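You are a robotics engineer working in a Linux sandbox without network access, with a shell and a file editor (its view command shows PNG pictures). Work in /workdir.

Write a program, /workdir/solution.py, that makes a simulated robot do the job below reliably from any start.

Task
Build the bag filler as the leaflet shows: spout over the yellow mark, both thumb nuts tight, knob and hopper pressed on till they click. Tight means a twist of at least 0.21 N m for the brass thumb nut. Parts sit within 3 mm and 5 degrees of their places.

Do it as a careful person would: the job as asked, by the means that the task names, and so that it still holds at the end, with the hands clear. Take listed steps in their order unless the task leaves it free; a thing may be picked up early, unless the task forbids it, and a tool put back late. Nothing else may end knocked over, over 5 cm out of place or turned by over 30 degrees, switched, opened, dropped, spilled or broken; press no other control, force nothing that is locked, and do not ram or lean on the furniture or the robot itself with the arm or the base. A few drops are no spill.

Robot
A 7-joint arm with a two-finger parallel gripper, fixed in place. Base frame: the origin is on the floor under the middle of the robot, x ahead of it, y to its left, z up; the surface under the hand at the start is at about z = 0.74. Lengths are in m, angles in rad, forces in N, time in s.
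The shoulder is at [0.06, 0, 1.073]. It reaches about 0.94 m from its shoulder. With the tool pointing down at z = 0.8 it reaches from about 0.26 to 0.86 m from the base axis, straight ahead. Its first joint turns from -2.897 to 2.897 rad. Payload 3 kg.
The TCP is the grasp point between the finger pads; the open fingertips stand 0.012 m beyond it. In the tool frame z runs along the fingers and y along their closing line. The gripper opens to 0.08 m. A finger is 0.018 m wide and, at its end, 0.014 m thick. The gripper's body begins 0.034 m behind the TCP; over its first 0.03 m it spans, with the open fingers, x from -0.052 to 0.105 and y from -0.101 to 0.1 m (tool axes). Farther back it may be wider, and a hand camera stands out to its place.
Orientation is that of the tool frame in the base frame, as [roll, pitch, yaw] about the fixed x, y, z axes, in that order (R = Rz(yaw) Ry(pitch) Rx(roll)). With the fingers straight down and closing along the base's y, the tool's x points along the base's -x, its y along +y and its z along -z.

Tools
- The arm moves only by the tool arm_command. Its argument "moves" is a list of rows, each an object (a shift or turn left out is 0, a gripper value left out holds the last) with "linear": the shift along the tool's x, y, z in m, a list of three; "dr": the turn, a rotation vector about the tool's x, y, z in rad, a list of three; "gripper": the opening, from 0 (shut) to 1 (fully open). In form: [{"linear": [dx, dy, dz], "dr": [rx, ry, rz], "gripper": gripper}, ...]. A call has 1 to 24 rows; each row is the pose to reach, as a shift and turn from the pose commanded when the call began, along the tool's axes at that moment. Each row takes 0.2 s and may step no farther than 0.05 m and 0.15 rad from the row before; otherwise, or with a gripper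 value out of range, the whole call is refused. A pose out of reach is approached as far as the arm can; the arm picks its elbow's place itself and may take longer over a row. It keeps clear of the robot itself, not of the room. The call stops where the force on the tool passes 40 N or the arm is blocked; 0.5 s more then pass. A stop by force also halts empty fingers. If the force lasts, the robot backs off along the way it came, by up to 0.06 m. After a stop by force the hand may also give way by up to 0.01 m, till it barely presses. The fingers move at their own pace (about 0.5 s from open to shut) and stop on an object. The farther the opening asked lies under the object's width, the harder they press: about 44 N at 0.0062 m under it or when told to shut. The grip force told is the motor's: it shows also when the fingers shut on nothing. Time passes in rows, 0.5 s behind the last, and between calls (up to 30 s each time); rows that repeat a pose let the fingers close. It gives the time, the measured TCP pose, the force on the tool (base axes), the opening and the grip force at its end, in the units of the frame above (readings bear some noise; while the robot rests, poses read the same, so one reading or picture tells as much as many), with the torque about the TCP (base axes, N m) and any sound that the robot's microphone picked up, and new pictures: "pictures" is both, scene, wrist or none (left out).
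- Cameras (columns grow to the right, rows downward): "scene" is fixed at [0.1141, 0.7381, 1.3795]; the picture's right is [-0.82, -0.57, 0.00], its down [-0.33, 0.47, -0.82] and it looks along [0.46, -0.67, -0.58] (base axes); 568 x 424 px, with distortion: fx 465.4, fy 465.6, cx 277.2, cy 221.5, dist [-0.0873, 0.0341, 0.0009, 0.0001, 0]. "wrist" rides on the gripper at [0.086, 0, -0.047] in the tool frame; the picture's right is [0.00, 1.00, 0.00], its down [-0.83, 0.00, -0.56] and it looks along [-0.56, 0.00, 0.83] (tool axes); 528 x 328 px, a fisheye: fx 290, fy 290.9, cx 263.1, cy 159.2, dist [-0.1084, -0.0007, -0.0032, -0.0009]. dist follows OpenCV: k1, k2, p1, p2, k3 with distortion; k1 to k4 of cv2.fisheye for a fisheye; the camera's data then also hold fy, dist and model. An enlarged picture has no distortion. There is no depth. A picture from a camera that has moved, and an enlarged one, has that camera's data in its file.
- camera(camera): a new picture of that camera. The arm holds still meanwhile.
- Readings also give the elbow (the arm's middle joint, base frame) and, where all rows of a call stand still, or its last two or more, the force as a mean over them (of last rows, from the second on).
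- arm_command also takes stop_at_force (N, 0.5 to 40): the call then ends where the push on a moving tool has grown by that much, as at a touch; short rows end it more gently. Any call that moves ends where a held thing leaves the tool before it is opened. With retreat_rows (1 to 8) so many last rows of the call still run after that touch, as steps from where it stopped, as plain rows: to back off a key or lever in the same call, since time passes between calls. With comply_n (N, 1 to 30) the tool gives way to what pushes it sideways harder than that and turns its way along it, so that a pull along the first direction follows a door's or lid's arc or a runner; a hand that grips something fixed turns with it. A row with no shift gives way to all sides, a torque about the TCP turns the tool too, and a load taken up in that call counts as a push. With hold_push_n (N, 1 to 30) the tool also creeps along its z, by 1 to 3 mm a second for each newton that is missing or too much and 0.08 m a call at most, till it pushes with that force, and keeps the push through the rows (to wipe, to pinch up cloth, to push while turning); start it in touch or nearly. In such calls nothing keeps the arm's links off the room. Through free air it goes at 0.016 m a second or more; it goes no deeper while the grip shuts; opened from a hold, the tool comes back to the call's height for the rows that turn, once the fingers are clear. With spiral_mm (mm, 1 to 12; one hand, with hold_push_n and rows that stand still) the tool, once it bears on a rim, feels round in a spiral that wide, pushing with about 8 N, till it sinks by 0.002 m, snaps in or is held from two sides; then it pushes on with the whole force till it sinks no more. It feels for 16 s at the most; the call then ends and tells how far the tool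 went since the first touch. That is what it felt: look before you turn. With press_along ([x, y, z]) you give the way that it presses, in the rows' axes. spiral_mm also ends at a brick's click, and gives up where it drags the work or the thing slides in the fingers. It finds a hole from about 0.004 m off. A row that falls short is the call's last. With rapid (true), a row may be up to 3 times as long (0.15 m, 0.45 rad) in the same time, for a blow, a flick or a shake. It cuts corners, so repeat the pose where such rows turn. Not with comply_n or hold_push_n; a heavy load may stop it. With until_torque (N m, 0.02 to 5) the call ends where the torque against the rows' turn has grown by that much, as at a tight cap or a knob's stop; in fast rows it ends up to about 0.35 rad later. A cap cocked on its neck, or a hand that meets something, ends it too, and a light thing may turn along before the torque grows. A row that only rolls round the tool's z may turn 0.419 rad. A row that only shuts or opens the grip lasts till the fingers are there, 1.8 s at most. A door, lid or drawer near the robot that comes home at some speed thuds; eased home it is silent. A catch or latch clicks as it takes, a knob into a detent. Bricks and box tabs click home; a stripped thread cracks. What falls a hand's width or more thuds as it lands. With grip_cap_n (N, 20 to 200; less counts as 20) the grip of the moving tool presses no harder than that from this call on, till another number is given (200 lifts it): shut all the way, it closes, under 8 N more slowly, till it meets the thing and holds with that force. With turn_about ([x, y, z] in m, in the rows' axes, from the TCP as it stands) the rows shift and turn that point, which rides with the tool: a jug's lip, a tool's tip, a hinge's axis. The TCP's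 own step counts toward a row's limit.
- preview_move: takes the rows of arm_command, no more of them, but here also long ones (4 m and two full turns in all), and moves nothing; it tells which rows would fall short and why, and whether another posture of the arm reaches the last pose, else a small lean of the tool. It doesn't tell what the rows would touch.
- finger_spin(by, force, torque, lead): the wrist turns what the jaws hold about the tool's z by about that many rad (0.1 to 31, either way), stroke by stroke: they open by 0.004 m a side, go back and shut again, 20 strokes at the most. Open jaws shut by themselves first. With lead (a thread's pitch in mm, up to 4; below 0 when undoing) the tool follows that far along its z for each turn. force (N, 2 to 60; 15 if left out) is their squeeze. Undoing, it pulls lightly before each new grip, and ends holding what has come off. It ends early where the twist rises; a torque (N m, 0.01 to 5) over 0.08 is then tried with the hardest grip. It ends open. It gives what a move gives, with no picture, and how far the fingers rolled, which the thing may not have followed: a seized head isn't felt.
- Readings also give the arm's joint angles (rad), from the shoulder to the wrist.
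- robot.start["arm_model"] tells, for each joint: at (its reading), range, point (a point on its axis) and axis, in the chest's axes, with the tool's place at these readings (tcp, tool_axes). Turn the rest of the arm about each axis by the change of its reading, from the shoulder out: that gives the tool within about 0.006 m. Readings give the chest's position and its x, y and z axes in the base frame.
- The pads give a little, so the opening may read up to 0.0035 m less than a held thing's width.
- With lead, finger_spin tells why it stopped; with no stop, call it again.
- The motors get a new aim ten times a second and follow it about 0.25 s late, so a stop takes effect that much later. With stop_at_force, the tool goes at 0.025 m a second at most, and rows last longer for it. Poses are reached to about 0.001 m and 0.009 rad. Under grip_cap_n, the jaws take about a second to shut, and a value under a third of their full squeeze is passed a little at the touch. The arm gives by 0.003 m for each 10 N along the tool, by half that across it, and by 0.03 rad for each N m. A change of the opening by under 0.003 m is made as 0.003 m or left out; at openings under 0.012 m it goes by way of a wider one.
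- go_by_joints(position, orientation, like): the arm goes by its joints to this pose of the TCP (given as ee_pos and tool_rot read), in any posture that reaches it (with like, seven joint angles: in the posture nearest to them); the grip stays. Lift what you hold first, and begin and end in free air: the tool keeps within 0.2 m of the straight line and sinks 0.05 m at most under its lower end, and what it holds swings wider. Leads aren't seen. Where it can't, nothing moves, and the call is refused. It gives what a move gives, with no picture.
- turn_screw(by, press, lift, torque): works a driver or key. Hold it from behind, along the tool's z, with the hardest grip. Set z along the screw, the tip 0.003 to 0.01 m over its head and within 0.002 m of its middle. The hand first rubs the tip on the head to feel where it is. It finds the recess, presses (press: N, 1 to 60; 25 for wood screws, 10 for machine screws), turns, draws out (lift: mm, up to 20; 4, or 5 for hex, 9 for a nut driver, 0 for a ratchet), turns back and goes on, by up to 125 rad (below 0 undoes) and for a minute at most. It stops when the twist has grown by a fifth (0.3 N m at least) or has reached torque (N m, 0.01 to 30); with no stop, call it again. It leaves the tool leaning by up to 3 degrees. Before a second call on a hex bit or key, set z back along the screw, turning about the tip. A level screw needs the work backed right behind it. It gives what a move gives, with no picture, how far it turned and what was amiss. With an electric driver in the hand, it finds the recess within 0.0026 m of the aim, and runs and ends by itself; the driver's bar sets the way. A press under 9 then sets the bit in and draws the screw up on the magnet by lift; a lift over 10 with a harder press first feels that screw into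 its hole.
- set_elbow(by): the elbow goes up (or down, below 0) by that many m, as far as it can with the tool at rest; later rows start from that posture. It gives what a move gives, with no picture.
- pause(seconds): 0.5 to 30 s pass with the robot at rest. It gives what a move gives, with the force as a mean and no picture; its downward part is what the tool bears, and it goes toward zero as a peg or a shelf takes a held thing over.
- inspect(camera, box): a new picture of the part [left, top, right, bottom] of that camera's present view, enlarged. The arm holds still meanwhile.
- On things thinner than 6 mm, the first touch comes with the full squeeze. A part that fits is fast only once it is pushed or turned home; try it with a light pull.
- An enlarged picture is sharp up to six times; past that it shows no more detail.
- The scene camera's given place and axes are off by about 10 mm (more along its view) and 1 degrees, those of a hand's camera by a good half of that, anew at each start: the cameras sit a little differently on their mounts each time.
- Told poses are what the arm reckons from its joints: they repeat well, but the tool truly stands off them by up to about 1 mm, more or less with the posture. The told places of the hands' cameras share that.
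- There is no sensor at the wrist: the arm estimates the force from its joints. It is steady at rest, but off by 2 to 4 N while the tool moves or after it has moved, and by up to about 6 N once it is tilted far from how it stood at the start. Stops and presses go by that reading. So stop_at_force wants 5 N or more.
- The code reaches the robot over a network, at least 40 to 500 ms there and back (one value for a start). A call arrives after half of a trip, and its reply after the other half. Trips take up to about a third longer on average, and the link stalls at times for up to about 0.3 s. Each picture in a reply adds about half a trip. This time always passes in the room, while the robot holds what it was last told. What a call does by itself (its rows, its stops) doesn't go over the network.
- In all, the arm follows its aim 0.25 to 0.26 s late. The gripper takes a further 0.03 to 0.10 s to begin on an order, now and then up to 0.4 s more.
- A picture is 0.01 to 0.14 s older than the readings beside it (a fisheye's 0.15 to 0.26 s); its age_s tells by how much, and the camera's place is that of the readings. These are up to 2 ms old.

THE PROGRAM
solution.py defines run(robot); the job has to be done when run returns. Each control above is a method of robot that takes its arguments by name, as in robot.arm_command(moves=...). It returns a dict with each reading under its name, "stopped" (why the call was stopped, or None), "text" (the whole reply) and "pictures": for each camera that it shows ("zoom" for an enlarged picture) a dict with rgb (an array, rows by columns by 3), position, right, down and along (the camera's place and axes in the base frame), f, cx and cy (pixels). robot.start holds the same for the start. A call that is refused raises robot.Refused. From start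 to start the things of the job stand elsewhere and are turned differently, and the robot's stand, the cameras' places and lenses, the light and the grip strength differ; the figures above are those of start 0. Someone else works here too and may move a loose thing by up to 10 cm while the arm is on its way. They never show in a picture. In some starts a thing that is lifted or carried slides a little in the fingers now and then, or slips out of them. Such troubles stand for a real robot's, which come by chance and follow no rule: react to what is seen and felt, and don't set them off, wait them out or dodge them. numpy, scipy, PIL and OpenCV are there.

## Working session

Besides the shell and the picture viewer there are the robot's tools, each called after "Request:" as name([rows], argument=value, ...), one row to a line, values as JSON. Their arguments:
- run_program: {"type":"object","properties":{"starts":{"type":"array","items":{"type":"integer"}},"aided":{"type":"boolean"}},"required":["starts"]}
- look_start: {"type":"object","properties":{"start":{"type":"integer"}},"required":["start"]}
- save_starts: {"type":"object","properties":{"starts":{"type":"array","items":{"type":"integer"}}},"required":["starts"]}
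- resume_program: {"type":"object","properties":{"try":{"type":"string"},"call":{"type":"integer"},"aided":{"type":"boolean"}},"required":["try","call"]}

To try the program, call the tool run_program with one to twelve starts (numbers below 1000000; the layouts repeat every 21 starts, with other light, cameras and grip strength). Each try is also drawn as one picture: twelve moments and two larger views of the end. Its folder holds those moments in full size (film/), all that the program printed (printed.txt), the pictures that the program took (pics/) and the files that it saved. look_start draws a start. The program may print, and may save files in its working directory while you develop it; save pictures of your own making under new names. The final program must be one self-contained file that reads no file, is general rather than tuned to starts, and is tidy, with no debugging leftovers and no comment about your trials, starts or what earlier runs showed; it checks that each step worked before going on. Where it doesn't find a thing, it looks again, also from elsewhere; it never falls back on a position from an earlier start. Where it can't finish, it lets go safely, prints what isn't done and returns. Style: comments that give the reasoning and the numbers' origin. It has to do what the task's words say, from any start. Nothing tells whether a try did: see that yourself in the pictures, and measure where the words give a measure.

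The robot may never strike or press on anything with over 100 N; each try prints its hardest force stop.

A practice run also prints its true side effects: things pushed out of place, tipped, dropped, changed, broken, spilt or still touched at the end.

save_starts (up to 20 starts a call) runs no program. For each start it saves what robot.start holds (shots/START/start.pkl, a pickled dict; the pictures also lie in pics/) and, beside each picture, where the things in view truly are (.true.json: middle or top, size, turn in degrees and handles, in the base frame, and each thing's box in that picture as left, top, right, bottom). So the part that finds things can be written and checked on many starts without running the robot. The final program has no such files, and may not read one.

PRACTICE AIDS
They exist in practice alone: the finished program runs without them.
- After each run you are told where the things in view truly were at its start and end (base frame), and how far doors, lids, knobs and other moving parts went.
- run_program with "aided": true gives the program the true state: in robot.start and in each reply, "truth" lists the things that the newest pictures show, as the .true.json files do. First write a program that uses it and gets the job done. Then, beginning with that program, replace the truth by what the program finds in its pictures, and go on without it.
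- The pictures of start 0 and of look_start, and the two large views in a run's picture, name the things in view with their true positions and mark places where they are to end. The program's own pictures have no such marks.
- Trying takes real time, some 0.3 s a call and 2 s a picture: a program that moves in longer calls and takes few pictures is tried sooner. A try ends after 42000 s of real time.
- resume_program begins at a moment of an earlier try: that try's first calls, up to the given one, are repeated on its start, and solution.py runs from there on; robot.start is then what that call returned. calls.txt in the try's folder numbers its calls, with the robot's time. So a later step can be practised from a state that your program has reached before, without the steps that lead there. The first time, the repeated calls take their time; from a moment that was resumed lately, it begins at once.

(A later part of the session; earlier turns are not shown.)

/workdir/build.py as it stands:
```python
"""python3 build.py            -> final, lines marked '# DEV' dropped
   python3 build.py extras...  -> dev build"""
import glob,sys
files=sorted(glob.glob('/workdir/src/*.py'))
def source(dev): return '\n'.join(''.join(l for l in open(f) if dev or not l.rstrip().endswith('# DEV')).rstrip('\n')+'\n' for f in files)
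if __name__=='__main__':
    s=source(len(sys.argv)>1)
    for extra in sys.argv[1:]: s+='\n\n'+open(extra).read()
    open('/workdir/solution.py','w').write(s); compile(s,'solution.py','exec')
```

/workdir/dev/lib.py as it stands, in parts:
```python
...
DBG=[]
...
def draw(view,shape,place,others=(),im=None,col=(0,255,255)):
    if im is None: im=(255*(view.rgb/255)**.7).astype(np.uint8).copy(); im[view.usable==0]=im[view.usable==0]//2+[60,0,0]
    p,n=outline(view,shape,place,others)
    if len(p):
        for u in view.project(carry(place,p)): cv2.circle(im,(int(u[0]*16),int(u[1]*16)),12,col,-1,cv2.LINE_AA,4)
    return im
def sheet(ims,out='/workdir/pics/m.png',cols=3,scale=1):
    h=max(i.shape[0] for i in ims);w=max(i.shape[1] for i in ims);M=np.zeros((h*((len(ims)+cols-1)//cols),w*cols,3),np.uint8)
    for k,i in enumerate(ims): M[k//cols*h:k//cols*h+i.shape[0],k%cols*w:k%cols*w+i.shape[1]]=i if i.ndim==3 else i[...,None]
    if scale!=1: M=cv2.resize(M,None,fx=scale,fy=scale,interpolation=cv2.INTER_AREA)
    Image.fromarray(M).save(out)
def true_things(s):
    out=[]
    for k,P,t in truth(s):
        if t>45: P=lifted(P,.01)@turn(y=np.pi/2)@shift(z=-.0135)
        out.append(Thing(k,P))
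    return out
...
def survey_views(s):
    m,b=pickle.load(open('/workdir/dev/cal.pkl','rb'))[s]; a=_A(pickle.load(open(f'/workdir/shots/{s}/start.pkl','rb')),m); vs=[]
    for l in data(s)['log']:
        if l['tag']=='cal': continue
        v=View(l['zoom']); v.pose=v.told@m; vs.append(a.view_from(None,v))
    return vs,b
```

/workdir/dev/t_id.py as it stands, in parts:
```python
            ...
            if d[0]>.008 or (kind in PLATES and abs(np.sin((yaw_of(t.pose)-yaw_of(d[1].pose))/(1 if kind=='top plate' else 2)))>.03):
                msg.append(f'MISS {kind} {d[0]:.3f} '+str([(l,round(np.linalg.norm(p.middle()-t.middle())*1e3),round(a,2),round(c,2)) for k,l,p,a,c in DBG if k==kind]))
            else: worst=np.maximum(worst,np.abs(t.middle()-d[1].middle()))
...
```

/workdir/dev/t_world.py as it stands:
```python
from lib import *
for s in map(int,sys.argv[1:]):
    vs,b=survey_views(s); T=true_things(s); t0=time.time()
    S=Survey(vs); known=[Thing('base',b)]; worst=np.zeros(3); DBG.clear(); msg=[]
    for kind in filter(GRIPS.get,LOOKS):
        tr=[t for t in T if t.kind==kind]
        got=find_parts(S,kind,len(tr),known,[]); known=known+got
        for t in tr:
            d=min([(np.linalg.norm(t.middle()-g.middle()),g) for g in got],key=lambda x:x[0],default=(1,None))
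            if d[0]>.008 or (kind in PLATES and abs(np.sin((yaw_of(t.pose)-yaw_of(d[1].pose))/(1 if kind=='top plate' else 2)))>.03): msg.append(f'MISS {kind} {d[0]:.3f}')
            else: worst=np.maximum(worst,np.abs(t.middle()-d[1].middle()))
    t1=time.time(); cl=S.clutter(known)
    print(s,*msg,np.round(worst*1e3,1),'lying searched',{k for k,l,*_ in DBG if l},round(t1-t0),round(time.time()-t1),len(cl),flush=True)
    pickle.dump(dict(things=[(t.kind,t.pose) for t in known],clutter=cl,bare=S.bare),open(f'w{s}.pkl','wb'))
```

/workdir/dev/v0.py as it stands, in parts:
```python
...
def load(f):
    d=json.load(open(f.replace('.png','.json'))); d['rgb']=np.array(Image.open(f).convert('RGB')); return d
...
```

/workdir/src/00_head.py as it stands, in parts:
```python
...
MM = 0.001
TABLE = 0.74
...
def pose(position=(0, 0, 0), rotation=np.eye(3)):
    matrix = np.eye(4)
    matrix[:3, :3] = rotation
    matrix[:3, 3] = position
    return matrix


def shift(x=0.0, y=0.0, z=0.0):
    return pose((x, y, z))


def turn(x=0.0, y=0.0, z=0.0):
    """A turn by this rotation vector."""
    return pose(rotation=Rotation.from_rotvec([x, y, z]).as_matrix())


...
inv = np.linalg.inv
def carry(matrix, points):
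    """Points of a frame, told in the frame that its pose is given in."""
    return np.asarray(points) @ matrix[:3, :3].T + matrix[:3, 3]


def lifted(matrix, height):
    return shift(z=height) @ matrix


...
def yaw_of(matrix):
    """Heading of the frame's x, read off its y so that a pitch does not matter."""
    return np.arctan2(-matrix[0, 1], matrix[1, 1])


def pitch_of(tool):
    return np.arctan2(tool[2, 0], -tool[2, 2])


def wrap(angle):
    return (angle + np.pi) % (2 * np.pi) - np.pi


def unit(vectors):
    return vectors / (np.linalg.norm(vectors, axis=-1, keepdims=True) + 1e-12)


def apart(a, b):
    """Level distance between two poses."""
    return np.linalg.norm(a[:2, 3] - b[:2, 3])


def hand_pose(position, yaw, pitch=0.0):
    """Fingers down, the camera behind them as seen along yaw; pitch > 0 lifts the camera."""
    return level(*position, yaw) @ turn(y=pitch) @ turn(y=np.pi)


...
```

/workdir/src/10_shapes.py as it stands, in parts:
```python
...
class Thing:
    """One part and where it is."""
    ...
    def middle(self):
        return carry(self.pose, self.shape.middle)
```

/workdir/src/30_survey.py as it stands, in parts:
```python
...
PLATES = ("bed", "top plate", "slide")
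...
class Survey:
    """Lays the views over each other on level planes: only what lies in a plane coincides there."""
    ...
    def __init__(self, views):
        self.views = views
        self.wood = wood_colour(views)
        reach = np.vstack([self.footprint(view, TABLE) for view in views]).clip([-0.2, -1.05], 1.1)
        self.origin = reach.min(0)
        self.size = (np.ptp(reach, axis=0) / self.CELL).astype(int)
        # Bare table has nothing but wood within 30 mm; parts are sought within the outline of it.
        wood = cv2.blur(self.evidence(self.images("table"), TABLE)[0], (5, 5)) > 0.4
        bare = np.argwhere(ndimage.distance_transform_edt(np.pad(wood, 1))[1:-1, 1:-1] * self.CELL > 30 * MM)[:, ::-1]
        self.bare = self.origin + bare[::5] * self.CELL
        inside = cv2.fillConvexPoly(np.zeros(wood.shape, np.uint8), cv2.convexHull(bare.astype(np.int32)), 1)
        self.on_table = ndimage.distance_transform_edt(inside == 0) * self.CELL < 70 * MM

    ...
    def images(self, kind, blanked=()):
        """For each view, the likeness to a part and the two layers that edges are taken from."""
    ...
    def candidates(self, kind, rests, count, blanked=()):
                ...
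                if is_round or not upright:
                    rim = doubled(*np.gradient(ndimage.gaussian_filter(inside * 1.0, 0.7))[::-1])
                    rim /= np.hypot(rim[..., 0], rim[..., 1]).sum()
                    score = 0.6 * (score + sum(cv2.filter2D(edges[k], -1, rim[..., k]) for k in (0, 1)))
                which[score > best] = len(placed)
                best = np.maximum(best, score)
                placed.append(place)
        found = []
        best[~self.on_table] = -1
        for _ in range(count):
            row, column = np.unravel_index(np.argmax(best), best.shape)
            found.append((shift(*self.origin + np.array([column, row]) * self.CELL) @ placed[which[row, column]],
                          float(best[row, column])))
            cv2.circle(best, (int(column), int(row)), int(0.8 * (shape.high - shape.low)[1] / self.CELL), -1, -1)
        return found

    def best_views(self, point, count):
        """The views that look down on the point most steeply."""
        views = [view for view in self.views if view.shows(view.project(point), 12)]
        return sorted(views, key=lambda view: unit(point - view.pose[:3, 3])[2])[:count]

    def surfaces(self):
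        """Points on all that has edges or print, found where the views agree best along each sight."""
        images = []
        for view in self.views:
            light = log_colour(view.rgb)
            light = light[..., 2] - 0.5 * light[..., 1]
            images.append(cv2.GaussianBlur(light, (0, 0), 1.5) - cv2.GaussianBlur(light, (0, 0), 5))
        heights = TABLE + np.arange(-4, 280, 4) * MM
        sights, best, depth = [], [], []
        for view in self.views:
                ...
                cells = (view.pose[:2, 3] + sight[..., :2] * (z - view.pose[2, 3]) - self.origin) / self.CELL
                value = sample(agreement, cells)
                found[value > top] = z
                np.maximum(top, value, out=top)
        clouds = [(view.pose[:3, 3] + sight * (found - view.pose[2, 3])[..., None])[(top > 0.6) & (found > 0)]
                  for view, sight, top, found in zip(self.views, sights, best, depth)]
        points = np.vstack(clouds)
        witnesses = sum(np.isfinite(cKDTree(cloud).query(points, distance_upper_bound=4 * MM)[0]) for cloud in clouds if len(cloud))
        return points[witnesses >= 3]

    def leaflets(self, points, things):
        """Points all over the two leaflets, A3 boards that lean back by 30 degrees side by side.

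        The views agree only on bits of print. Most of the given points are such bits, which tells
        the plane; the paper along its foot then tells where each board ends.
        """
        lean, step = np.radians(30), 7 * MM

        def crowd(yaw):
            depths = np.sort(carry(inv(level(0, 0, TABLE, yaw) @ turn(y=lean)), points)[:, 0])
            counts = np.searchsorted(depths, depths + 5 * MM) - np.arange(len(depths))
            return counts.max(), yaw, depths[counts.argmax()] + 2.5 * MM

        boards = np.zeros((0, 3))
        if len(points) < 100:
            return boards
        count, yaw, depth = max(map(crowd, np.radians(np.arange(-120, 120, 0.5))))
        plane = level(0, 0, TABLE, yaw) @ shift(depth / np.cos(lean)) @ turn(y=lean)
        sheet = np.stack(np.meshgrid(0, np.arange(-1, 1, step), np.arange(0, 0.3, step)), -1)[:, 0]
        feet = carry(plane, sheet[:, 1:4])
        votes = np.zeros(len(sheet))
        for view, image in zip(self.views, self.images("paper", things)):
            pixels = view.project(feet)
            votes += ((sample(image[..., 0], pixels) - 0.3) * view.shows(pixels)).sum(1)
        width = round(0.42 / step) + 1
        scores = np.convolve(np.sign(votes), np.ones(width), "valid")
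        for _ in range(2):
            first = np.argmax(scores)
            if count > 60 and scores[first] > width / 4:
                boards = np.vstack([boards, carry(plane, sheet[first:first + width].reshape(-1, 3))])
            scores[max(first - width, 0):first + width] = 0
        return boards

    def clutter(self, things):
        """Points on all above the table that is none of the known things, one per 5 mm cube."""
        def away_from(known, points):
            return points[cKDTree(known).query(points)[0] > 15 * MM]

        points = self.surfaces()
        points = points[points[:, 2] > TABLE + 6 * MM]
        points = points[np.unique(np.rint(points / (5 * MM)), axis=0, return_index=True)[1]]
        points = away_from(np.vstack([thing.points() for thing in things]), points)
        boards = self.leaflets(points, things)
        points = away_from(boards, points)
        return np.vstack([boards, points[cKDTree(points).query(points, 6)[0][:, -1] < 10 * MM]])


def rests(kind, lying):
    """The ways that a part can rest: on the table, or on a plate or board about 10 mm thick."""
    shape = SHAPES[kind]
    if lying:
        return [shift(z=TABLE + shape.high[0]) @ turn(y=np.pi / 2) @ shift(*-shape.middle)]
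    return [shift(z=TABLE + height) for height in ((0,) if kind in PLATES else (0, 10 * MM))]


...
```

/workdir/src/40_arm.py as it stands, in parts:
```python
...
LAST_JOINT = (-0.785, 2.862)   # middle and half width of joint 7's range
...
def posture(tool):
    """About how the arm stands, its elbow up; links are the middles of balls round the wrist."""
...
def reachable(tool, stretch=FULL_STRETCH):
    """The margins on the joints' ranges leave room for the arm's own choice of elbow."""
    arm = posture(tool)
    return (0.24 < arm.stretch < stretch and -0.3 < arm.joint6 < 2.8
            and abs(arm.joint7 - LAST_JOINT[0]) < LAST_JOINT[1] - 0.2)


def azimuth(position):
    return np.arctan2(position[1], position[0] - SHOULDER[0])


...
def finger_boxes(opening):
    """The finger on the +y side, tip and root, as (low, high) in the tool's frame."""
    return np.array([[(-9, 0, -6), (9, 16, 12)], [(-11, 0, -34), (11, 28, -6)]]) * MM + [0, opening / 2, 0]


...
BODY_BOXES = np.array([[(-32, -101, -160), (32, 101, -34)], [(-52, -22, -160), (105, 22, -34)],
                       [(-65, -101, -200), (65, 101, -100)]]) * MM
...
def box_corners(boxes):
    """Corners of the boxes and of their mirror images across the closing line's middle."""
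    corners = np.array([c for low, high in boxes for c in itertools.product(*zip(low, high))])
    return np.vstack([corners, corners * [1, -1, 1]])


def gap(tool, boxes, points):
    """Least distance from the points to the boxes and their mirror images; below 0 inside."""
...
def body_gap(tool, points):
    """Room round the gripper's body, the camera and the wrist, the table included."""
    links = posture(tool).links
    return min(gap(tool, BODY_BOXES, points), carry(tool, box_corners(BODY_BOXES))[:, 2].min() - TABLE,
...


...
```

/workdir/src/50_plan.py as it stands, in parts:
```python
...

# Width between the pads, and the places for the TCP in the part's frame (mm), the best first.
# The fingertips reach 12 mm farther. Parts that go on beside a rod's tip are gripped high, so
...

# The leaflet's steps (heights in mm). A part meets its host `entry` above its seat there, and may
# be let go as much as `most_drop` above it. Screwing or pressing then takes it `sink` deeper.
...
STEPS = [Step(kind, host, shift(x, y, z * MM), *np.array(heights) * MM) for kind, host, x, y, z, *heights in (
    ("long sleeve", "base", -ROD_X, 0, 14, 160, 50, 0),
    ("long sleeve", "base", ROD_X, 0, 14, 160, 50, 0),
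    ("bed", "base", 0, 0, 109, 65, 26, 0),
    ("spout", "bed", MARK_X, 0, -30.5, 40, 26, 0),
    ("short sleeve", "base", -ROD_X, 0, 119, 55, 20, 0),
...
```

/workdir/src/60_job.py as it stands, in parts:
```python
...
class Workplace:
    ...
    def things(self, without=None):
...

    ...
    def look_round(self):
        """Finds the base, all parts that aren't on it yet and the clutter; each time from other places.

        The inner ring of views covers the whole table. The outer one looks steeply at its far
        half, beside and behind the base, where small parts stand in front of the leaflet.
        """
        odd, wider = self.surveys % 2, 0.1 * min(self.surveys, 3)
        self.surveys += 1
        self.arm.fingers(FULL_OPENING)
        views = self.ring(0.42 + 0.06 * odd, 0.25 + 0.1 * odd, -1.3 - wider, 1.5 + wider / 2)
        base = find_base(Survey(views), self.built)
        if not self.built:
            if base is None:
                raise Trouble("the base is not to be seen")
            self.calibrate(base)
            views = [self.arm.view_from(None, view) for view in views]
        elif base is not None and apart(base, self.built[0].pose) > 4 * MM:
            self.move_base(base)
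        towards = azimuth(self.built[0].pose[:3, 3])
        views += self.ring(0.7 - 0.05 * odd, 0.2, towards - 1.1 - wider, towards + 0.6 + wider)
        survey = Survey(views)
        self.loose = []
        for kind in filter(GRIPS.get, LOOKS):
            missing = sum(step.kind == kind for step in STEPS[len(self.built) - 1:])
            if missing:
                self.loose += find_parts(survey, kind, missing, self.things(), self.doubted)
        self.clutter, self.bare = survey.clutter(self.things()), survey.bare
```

View /workdir/pics/m.png

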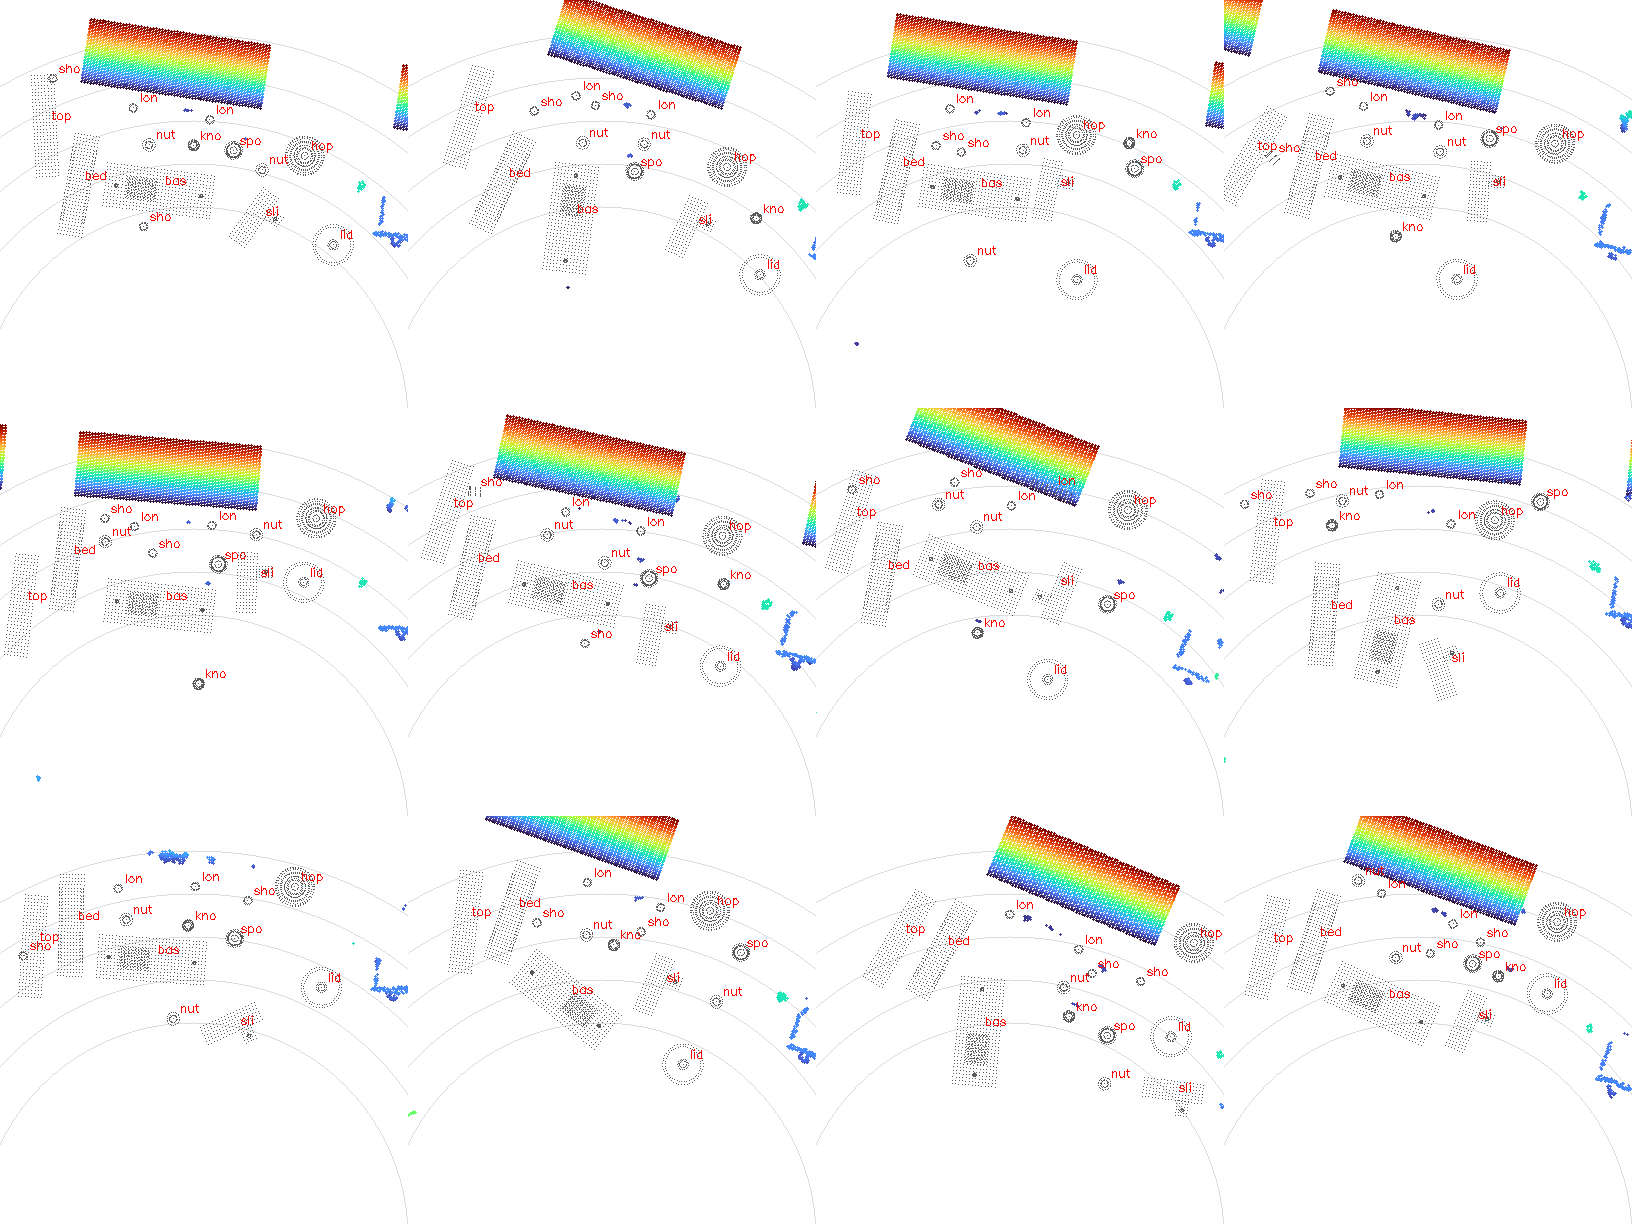

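```bash
cd /workdir && python3 - <<'E'
p='src/30_survey.py'; s=open(p).read()
s=s.replace('''        return points[witnesses >= 3]
''','''        points = points[(witnesses >= 3) & (points[:, 2] > TABLE + 6 * MM)]
        return points[np.unique(np.rint(points / (5 * MM)), axis=0, return_index=True)[1]]
''')
s=s.replace('''"""Points on all that has edges or print, found where the views agree best along each sight."""''',
 '''"""Points on all that stands up and has edges or print: where the views agree best along a sight."""''')
s=s.replace("def leaflets(self, points, things):","def leaflets(self, points):").replace('self.images("paper", things)','self.images("paper")')
s=s.replace('''        the plane; the paper along its foot then tells where each board ends.
''','''        the plane; the paper along its foot then tells where each board ends. No part is sought
        there afterwards, for the drawings look much like parts.
''')
s=s.replace('''                boards = np.vstack([boards, carry(plane, sheet[first:first + width].reshape(-1, 3))])
''','''                board = carry(plane, sheet[first:first + width].reshape(-1, 3))
                boards = np.vstack([boards, board])
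                cv2.fillConvexPoly(self.on_table, cv2.convexHull(np.int32((board[:, :2] - self.origin) / self.CELL)), 0)
''')
s=s.replace("self.on_table = ndimage.distance_transform_edt(inside == 0) * self.CELL < 70 * MM","self.on_table = np.uint8(ndimage.distance_transform_edt(inside == 0) * self.CELL < 70 * MM)")
s=s.replace("best[~self.on_table] = -1","best[self.on_table == 0] = -1")
old=s[s.index('\n    def clutter(self'):s.index('\n\ndef rests')]
s=s.replace(old,'''

def clutter_of(points, boards, things):
    """The leaflets, and the points that are on nothing known and are no lone strays."""
    known = cKDTree(np.vstack([boards] + [thing.points() for thing in things]))
    points = points[known.query(points)[0] > 15 * MM]
    return np.vstack([boards, points[cKDTree(points).query(points, 6)[0][:, -1] < 10 * MM]])
''')
open(p,'w').write(s)
p='src/60_job.py'; s=open(p).read()
s=s.replace('''        survey = Survey(views)
        self.loose = []
''','''        survey = Survey(views)
        points = survey.surfaces()
        boards = survey.leaflets(points)
        self.loose = []
''').replace("survey.clutter(self.things()), survey.bare","clutter_of(points, boards, self.things()), survey.bare")
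open(p,'w').write(s)
p='dev/t_world.py'; s=open(p).read()
s=s.replace("S=Survey(vs); known","S=Survey(vs); pts=S.surfaces(); boards=S.leaflets(pts); known").replace("cl=S.clutter(known)","cl=clutter_of(pts,boards,known)").replace("msg.append(f'MISS {kind} {d[0]:.3f}')","msg.append(f'MISS {kind} {d[0]:.3f} '+str([(l,round(np.linalg.norm(p.middle()-t.middle())*1e3),round(a,2),round(c,2)) for k,l,p,a,c in DBG if k==kind]))")
open(p,'w').write(s)
E
cd dev; (python3 t_world.py 12 5 > a.txt 2>&1 &  python3 t_world.py 18 10 > b.txt 2>&1; wait); cat a.txt b.txt
cat > t_y.py <<'E'
from lib import *
vs,b=survey_views(12); S=Survey(vs); ims=[]
for t in true_things(12):
    if t.kind=='long sleeve':
        print(t.middle())
        for v in S.best_views(carry(t.pose,[0,0,.0]),3): ims.append(draw(v,t.shape,t.pose))
sheet(ims,cols=3,scale=.8)
E
python3 t_y.py
```

```text
12 MISS long sleeve 0.181 [(False, 181, 0.73, 0.79), (False, 181, 0.45, 0.8), (False, 1011, 0.41, 0.37), (False, 4, 0.4, 0.0), (False, 15, 0.38, 0.0), (False, 1027, 0.37, 0.42), (True, 701, 0.65, 0.59), (True, 697, 0.54, 0.61), (True, 693, 0.53, 0.61), (True, 687, 0.52, 0.59), (True, 706, 0.51, 0.51), (True, 692, 0.5, 0.57), (True, 355, 0.47, 0.59), (True, 688, 0.46, 0.58), (True, 143, 0.46, 0.45), (True, 720, 0.45, 0.66), (True, 243, 0.41, 0.0), (True, 478, 0.4, 0.0)] [0.9 1.5 0. ] lying searched {'long sleeve'} 37 0 5669
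5 [1.1 2.4 4. ] lying searched {'short sleeve'} 36 0 5689
18 [1.4 1.8 0. ] lying searched {'long sleeve'} 39 0 5734
10 [1.6 0.7 4. ] lying searched {'short sleeve'} 41 0 5707
[0.777  0.458  0.7955]
[0.76   0.279  0.7955]
```

View /workdir/pics/m.png

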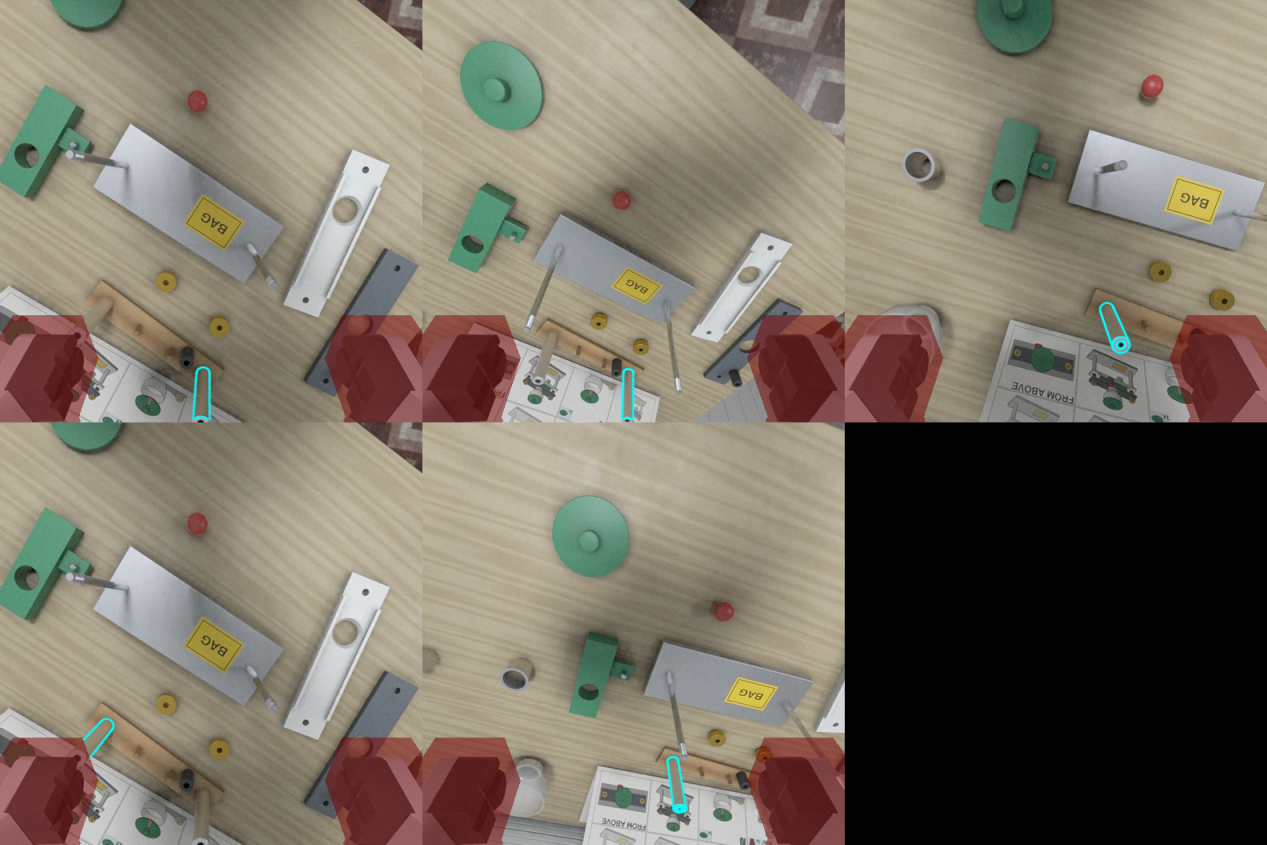

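```bash
cd /workdir && python3 - <<'E'
p='src/50_plan.py'; s=open(p).read()
head=s[:s.index('# Width between the pads')]
tail=s[s.index('# The leaflet\'s steps'):]
mid='''# Width between the pads and the place for the TCP in the part's frame (mm), and the heading of the
# tool in degrees; the best first. The fingertips reach 12 mm farther. Parts that go on beside a
# rod's tip are gripped high, so that the palm stays over the tip. The hopper is wider than the
# jaws and is pinched by its wall; a slide that lies close beside a rod is taken by its tab.
Grip = namedtuple("Grip", "width x y z heading", defaults=[0])
ALONG_PLATE = (0, -20, 20, -35, 35, -50, 50, -65, 65)
GRIPS = {
    "long sleeve": [Grip(20, 0, 0, 93)],
    "short sleeve": [Grip(20, 0, 0, 27), Grip(20, 0, 0, 22)],
    "bed": [Grip(56, x, 0, 13.5) for x in ALONG_PLATE],
    "top plate": [Grip(52, x, 0, 13.5) for x in ALONG_PLATE],
    "spout": [Grip(41, 0, 0, 42)],
    "slide": [Grip(44, -8, 0, 27), Grip(44, -30, 0, 27), Grip(26, 25.5, -42, 22, 90)],
    "nut": [Grip(29.5, 0, 0, 17)],
    "knob": [Grip(27, 0, 0, 23)],
    "hopper": [Grip(3, 0, 43.5, 73), Grip(3, 0, -43.5, 73)],
    "lid": [Grip(24, 0, 0, 27)],
}
LEAST_ROOM = 2.5 * MM      # twice the error of a measured place
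AMPLE_ROOM = 15 * MM
PLAY = 5 * MM              # between each pad and the part on the way down

Pick = namedtuple("Pick", "cost tool grasp width opening")
Plan = namedtuple("Plan", "cost pick place drop")


def symmetries(kind):
    """The turns of a part that leave it as it is."""
    count = {"bed": 1, "slide": 1, "top plate": 2}.get(kind, 24)
    return [turn(z=angle) for angle in np.arange(count) * 2 * np.pi / count]


def grasps(kind, askew):
    """Tool poses in the part's frame, with how awkward each is and its width; the plainest first.

    Jaws that stand askew to the part may tip it a little. That does for setting it aside.
    """
    found = [(abs(pitch) / 20 + abs(roll) / 6 + 0.15 * rank + grip.heading / 90, grip.width * MM,
              hand_pose(np.array(grip[1:4]) * MM, np.radians(grip.heading + flip), np.radians(pitch))
              @ turn(x=np.radians(roll)))
             for rank, grip in enumerate(GRIPS[kind])
             for flip in ((0, 180) if kind in PLATES else (0,))
             for pitch in range(-75, 76, 5)
             for roll in ((0, -8, 8, -16, 16) if askew and abs(pitch) < 30 else (0,))]
    return sorted(found, key=lambda entry: entry[0])


def strain(tool, opening, obstacles):
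    """How tight a hand pose is, 0 with ample room all round; and the least room."""
    body, fingers = body_gap(tool, obstacles), gap(tool, finger_boxes(opening), obstacles)
    arm = posture(tool)
    cost = (2 * max(0, 1 - body / AMPLE_ROOM) ** 2 + max(0, 1 - fingers / (AMPLE_ROOM / 2)) ** 2
            + 0.02 * (arm.joint7 - LAST_JOINT[0]) ** 2 + max(0, arm.stretch - 0.68) * 10)
    return cost, min(body, fingers)


def best_pick(part, grasp, width, obstacles, least_room):
    options, own = [], part.points()
    ends = [np.eye(4), shift(z=part.shape.height) @ turn(y=np.pi)] if "sleeve" in part.kind else [np.eye(4)]
    for same in (end @ spin for end in ends for spin in symmetries(part.kind)):
        for play in (PLAY, PLAY / 2):
            tool, opening = part.pose @ same @ grasp, width + 2 * play
            if abs(tool[2, 1]) > 0.3 or tool[2, 2] > -0.6:
                break
            # A leaning fingertip's corner reaches lower, so the pads slide up the part by that much.
            upward = unit(np.array([0, 0, 1]) - tool[2, 1] * tool[:3, 1])
            tips = carry(tool, box_corners(finger_boxes(opening)[:1]))[:, 2].min()
            raised = max(0, own[:, 2].min() + 1.5 * MM - tips) / upward[2]
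            tool = shift(*raised * upward) @ tool
            if raised > 7 * MM or not reachable(tool) or gap(tool, BODY_BOXES, own) < LEAST_ROOM:
                continue
            cost, room = strain(tool, opening, obstacles)
            if room >= least_room:
                cost += (play < PLAY) + 2 * abs(tool[2, 1])
                options.append(Pick(cost, tool, inv(part.pose @ same) @ tool, width, opening))
                break
    return min(options, key=lambda pick: pick.cost, default=None)


def best_place(kind, pick, goal, obstacles, most_drop):
    """Where the hand finds no room at the seat, it lets go higher and the part slides home."""
    options = []
    for same in symmetries(kind):
        tool, drop = goal @ same @ pick.grasp, 0.0
        while drop <= most_drop and reachable(lifted(tool, drop)):
            cost, room = strain(lifted(tool, drop), pick.width + PLAY, obstacles)
            if room >= LEAST_ROOM:
                options.append(Plan(pick.cost + cost + drop / 0.02, pick, tool, drop))
                break
            drop += LEAST_ROOM - room + 0.5 * MM
    return min(options, key=lambda plan: plan.cost, default=None)


def plan_move(part, goal, at_part, at_goal, least_room, most_drop=0.0, askew=False):
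    """The easiest way to take the part to the goal in one grasp, or None."""
    best, enough = None, np.inf
    for awkward, width, grasp in grasps(part.kind, askew):
        if awkward >= enough:
            break
        pick = best_pick(part, grasp, width, at_part, least_room)
        plan = pick and best_place(part.kind, pick._replace(cost=pick.cost + awkward), goal, at_goal, most_drop)
        if plan and not (best and best.cost <= plan.cost):
            best, enough = plan, min(plan.cost, awkward + 1.5)
    return best


'''
open(p,'w').write(head+mid+tail)
E
cd dev && cat > t_x2.py <<'E'
from lib import *
for s,k in ((4,6),(10,5),(14,2),(18,9),(5,5),(5,4),(12,4),(12,5)):
    w=pickle.load(open(f'w{s}.pkl','rb')); T=[Thing(*t) for t in w['things']]; cl=w['clutter']
    if s==12: T=[t for t in T if t.kind!='long sleeve']+[t for t in true_things(s) if t.kind=='long sleeve']
    built=[t for t in T if t.kind=='base']; loose=[t for t in T if t not in built]
    for st in STEPS[:k]:
        p=max([t for t in loose if t.kind==st.kind],key=lambda t:round(t.middle()[2]/.003)-apart(t.pose,built[0].pose)); loose.remove(p); p.pose=[h for h in built if h.kind==st.host][0].pose@st.seat; built.append(p)
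    st=STEPS[k]; part=max([t for t in loose if t.kind==st.kind],key=lambda t:round(t.middle()[2]/.003)-apart(t.pose,built[0].pose))
    print('==',s,part.kind,np.round(part.middle(),3),'az',np.degrees(azimuth(part.middle())).round(),'axis',part.pose[:3,2].round(2))
    others=[('clutter',cl)]+[(t.kind,t.points()) for t in loose+built if t is not part]
    others=[(n,p[np.linalg.norm(p[:,:2]-part.pose[:2,3],axis=1)<.3]) for n,p in others]; pts=np.vstack([p for n,p in others])
    rows=[]; t0=time.time()
    for aw,wd,g in grasps(part.kind,True):
        pk=best_pick(part,g,wd,pts,-.003)
        if pk:
            tool=pk.tool; P=posture(tool)
            bg=min((body_gap(tool,p),n) for n,p in others); fg=min((gap(tool,finger_boxes(pk.opening),p),n) for n,p in others)
            rows.append((aw+pk.cost,f"w {wd*1e3:.0f} pitch {np.degrees(pitch_of(tool)):.0f} roll {np.degrees(tool[2,1]):.0f} yaw-az {np.degrees(wrap(yaw_of(tool)-azimuth(tool[:3,3]))):.0f} spot {pk.grasp[:3,3].round(3)*1e3} stretch {P.stretch:.3f} body {bg[0]*1e3:.1f} {bg[1]} fing {fg[0]*1e3:.1f} {fg[1]}"))
    print(len(rows),'t',time.time()-t0)
    for r in sorted(rows)[:5]: print('  ',round(r[0],2),r[1])
E
python3 t_x2.py
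```

```text
== 4 slide [ 0.605 -0.028  0.756] az -3.0 axis [ 0. -0.  1.]
13 t 3.8712446689605713
   4.14 w 44 pitch 30 roll 0 yaw-az -2 spot [-8. -0. 27.] stretch 0.571 body 3.1 hopper fing -1.3 base
   4.37 w 44 pitch 25 roll 0 yaw-az -2 spot [-8. -0. 27.] stretch 0.551 body 0.5 short sleeve fing -0.8 base
   4.8 w 44 pitch 25 roll 7 yaw-az -5 spot [-8. -0. 27.] stretch 0.551 body 0.7 bed fing 4.7 base
   6.72 w 26 pitch -0 roll -16 yaw-az 92 spot [ 25. -42.  22.] stretch 0.451 body -0.7 hopper fing 26.5 hopper
   6.81 w 44 pitch 25 roll -7 yaw-az 1 spot [-8. -0. 27.] stretch 0.553 body -2.2 bed fing -1.2 base
== 10 short sleeve [0.759 0.466 0.75 ] az 34.0 axis [-0.17  0.99  0.  ]
0 t 0.16054987907409668
== 14 bed [0.305 0.74  0.748] az 72.0 axis [-0. -0.  1.]
10 t 1.2442011833190918
   1.67 w 56 pitch -0 roll 0 yaw-az -23 spot [ 0.  0. 14.] stretch 0.701 body 2.3 base fing 9.1 top plate
   1.72 w 56 pitch 0 roll -0 yaw-az 157 spot [ 0.  0. 14.] stretch 0.701 body 2.3 base fing 9.1 top plate
   2.2 w 56 pitch -5 roll 0 yaw-az -22 spot [20.  0. 14.] stretch 0.704 body 2.5 base fing 8.2 top plate
   2.25 w 56 pitch 5 roll -0 yaw-az 158 spot [20.  0. 14.] stretch 0.704 body 2.5 base fing 8.2 top plate
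   3.12 w 56 pitch -0 roll -8 yaw-az -23 spot [ 0.  1. 20.] stretch 0.711 body 3.5 base fing 8.1 top plate
== 18 nut [0.789 0.419 0.748] az 30.0 axis [-0. -0.  1.]
12 t 1.778885841369629
   2.93 w 30 pitch -15 roll 8 yaw-az -28 spot [ 0. -0. 20.] stretch 0.710 body 9.7 nut fing 18.6 clutter
   3.2 w 30 pitch -20 roll -0 yaw-az 0 spot [-0.  0. 17.] stretch 0.704 body 0.4 top plate fing 6.0 clutter
   3.83 w 30 pitch -5 roll 16 yaw-az -58 spot [ 0. -2. 24.] stretch 0.710 body 17.1 clutter fing 16.1 clutter
   4.03 w 30 pitch 20 roll 0 yaw-az -180 spot [-0.  0. 17.] stretch 0.704 body -2.2 clutter fing 6.0 clutter
   4.84 w 30 pitch -20 roll 7 yaw-az -12 spot [ 0. -0. 20.] stretch 0.700 body -0.1 top plate fing 11.5 clutter
== 5 short sleeve [0.581 0.467 0.75 ] az 42.0 axis [0.53 0.85 0.  ]
3 t 0.2742915153503418
   4.23 w 20 pitch -15 roll -0 yaw-az 16 spot [ 5.  0. 22.] stretch 0.572 body 8.9 bed fing 7.3 top plate
   4.81 w 20 pitch -15 roll -0 yaw-az 16 spot [ 5. -0. 27.] stretch 0.568 body 4.1 bed fing 12.2 top plate
   6.32 w 20 pitch -20 roll -0 yaw-az 16 spot [ 6.  0. 22.] stretch 0.561 body -2.3 bed fing 6.9 top plate
== 5 short sleeve [0.762 0.372 0.754] az 28.0 axis [-0. -0.  1.]
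120 t 13.567242860794067
   0.35 w 20 pitch -0 roll 0 yaw-az -13 spot [ 0.  0. 27.] stretch 0.713 body 14.6 clutter fing 26.5 clutter
   0.44 w 20 pitch -5 roll 0 yaw-az -13 spot [ 0.  0. 27.] stretch 0.697 body 18.4 clutter fing 26.2 clutter
   0.52 w 20 pitch -0 roll 0 yaw-az -28 spot [ 0.  0. 22.] stretch 0.714 body 16.4 clutter fing 31.2 clutter
   0.55 w 20 pitch -10 roll 0 yaw-az -13 spot [ 0.  0. 27.] stretch 0.683 body 22.4 clutter fing 25.8 clutter
   0.6 w 20 pitch -5 roll 0 yaw-az -13 spot [ 0. -0. 22.] stretch 0.698 body 16.1 clutter fing 23.5 clutter
== 12 short sleeve [0.656 0.636 0.764] az 47.0 axis [-0. -0.  1.]
20 t 1.2538807392120361
   1.83 w 20 pitch -30 roll 0 yaw-az 13 spot [-0.  0. 27.] stretch 0.711 body 13.9 base fing 12.2 top plate
   1.9 w 20 pitch 30 roll -0 yaw-az 163 spot [ 0.  0. 27.] stretch 0.713 body 30.4 top plate fing 12.2 top plate
   2.07 w 20 pitch 30 roll -0 yaw-az 163 spot [ 0.  0. 22.] stretch 0.714 body 25.4 top plate fing 7.3 top plate
   2.08 w 20 pitch 35 roll -0 yaw-az 163 spot [ 0.  0. 27.] stretch 0.706 body 25.0 top plate fing 12.0 top plate
   2.25 w 20 pitch 35 roll -0 yaw-az 178 spot [ 0.  0. 22.] stretch 0.704 body 20.0 top plate fing 7.4 top plate
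== 12 short sleeve [0.761 0.42  0.762] az 31.0 axis [-0. -0.  1.]
89 t 11.70503830909729
   0.92 w 20 pitch -10 roll 0 yaw-az -46 spot [ 0. -0. 27.] stretch 0.713 body 13.1 base fing 40.6 clutter
   1.26 w 20 pitch -10 roll 0 yaw-az -46 spot [ 0.  0. 22.] stretch 0.714 body 10.0 base fing 38.1 clutter
   1.32 w 20 pitch 15 roll -0 yaw-az 119 spot [ 0.  0. 27.] stretch 0.714 body 10.2 base fing 35.0 clutter
   1.37 w 20 pitch -15 roll 0 yaw-az -61 spot [-0.  0. 27.] stretch 0.714 body 10.2 base fing 35.0 clutter
   1.71 w 20 pitch 10 roll 0 yaw-az 179 spot [-0. -0. 27.] stretch 0.703 body 5.1 clutter fing 27.6 nut
```

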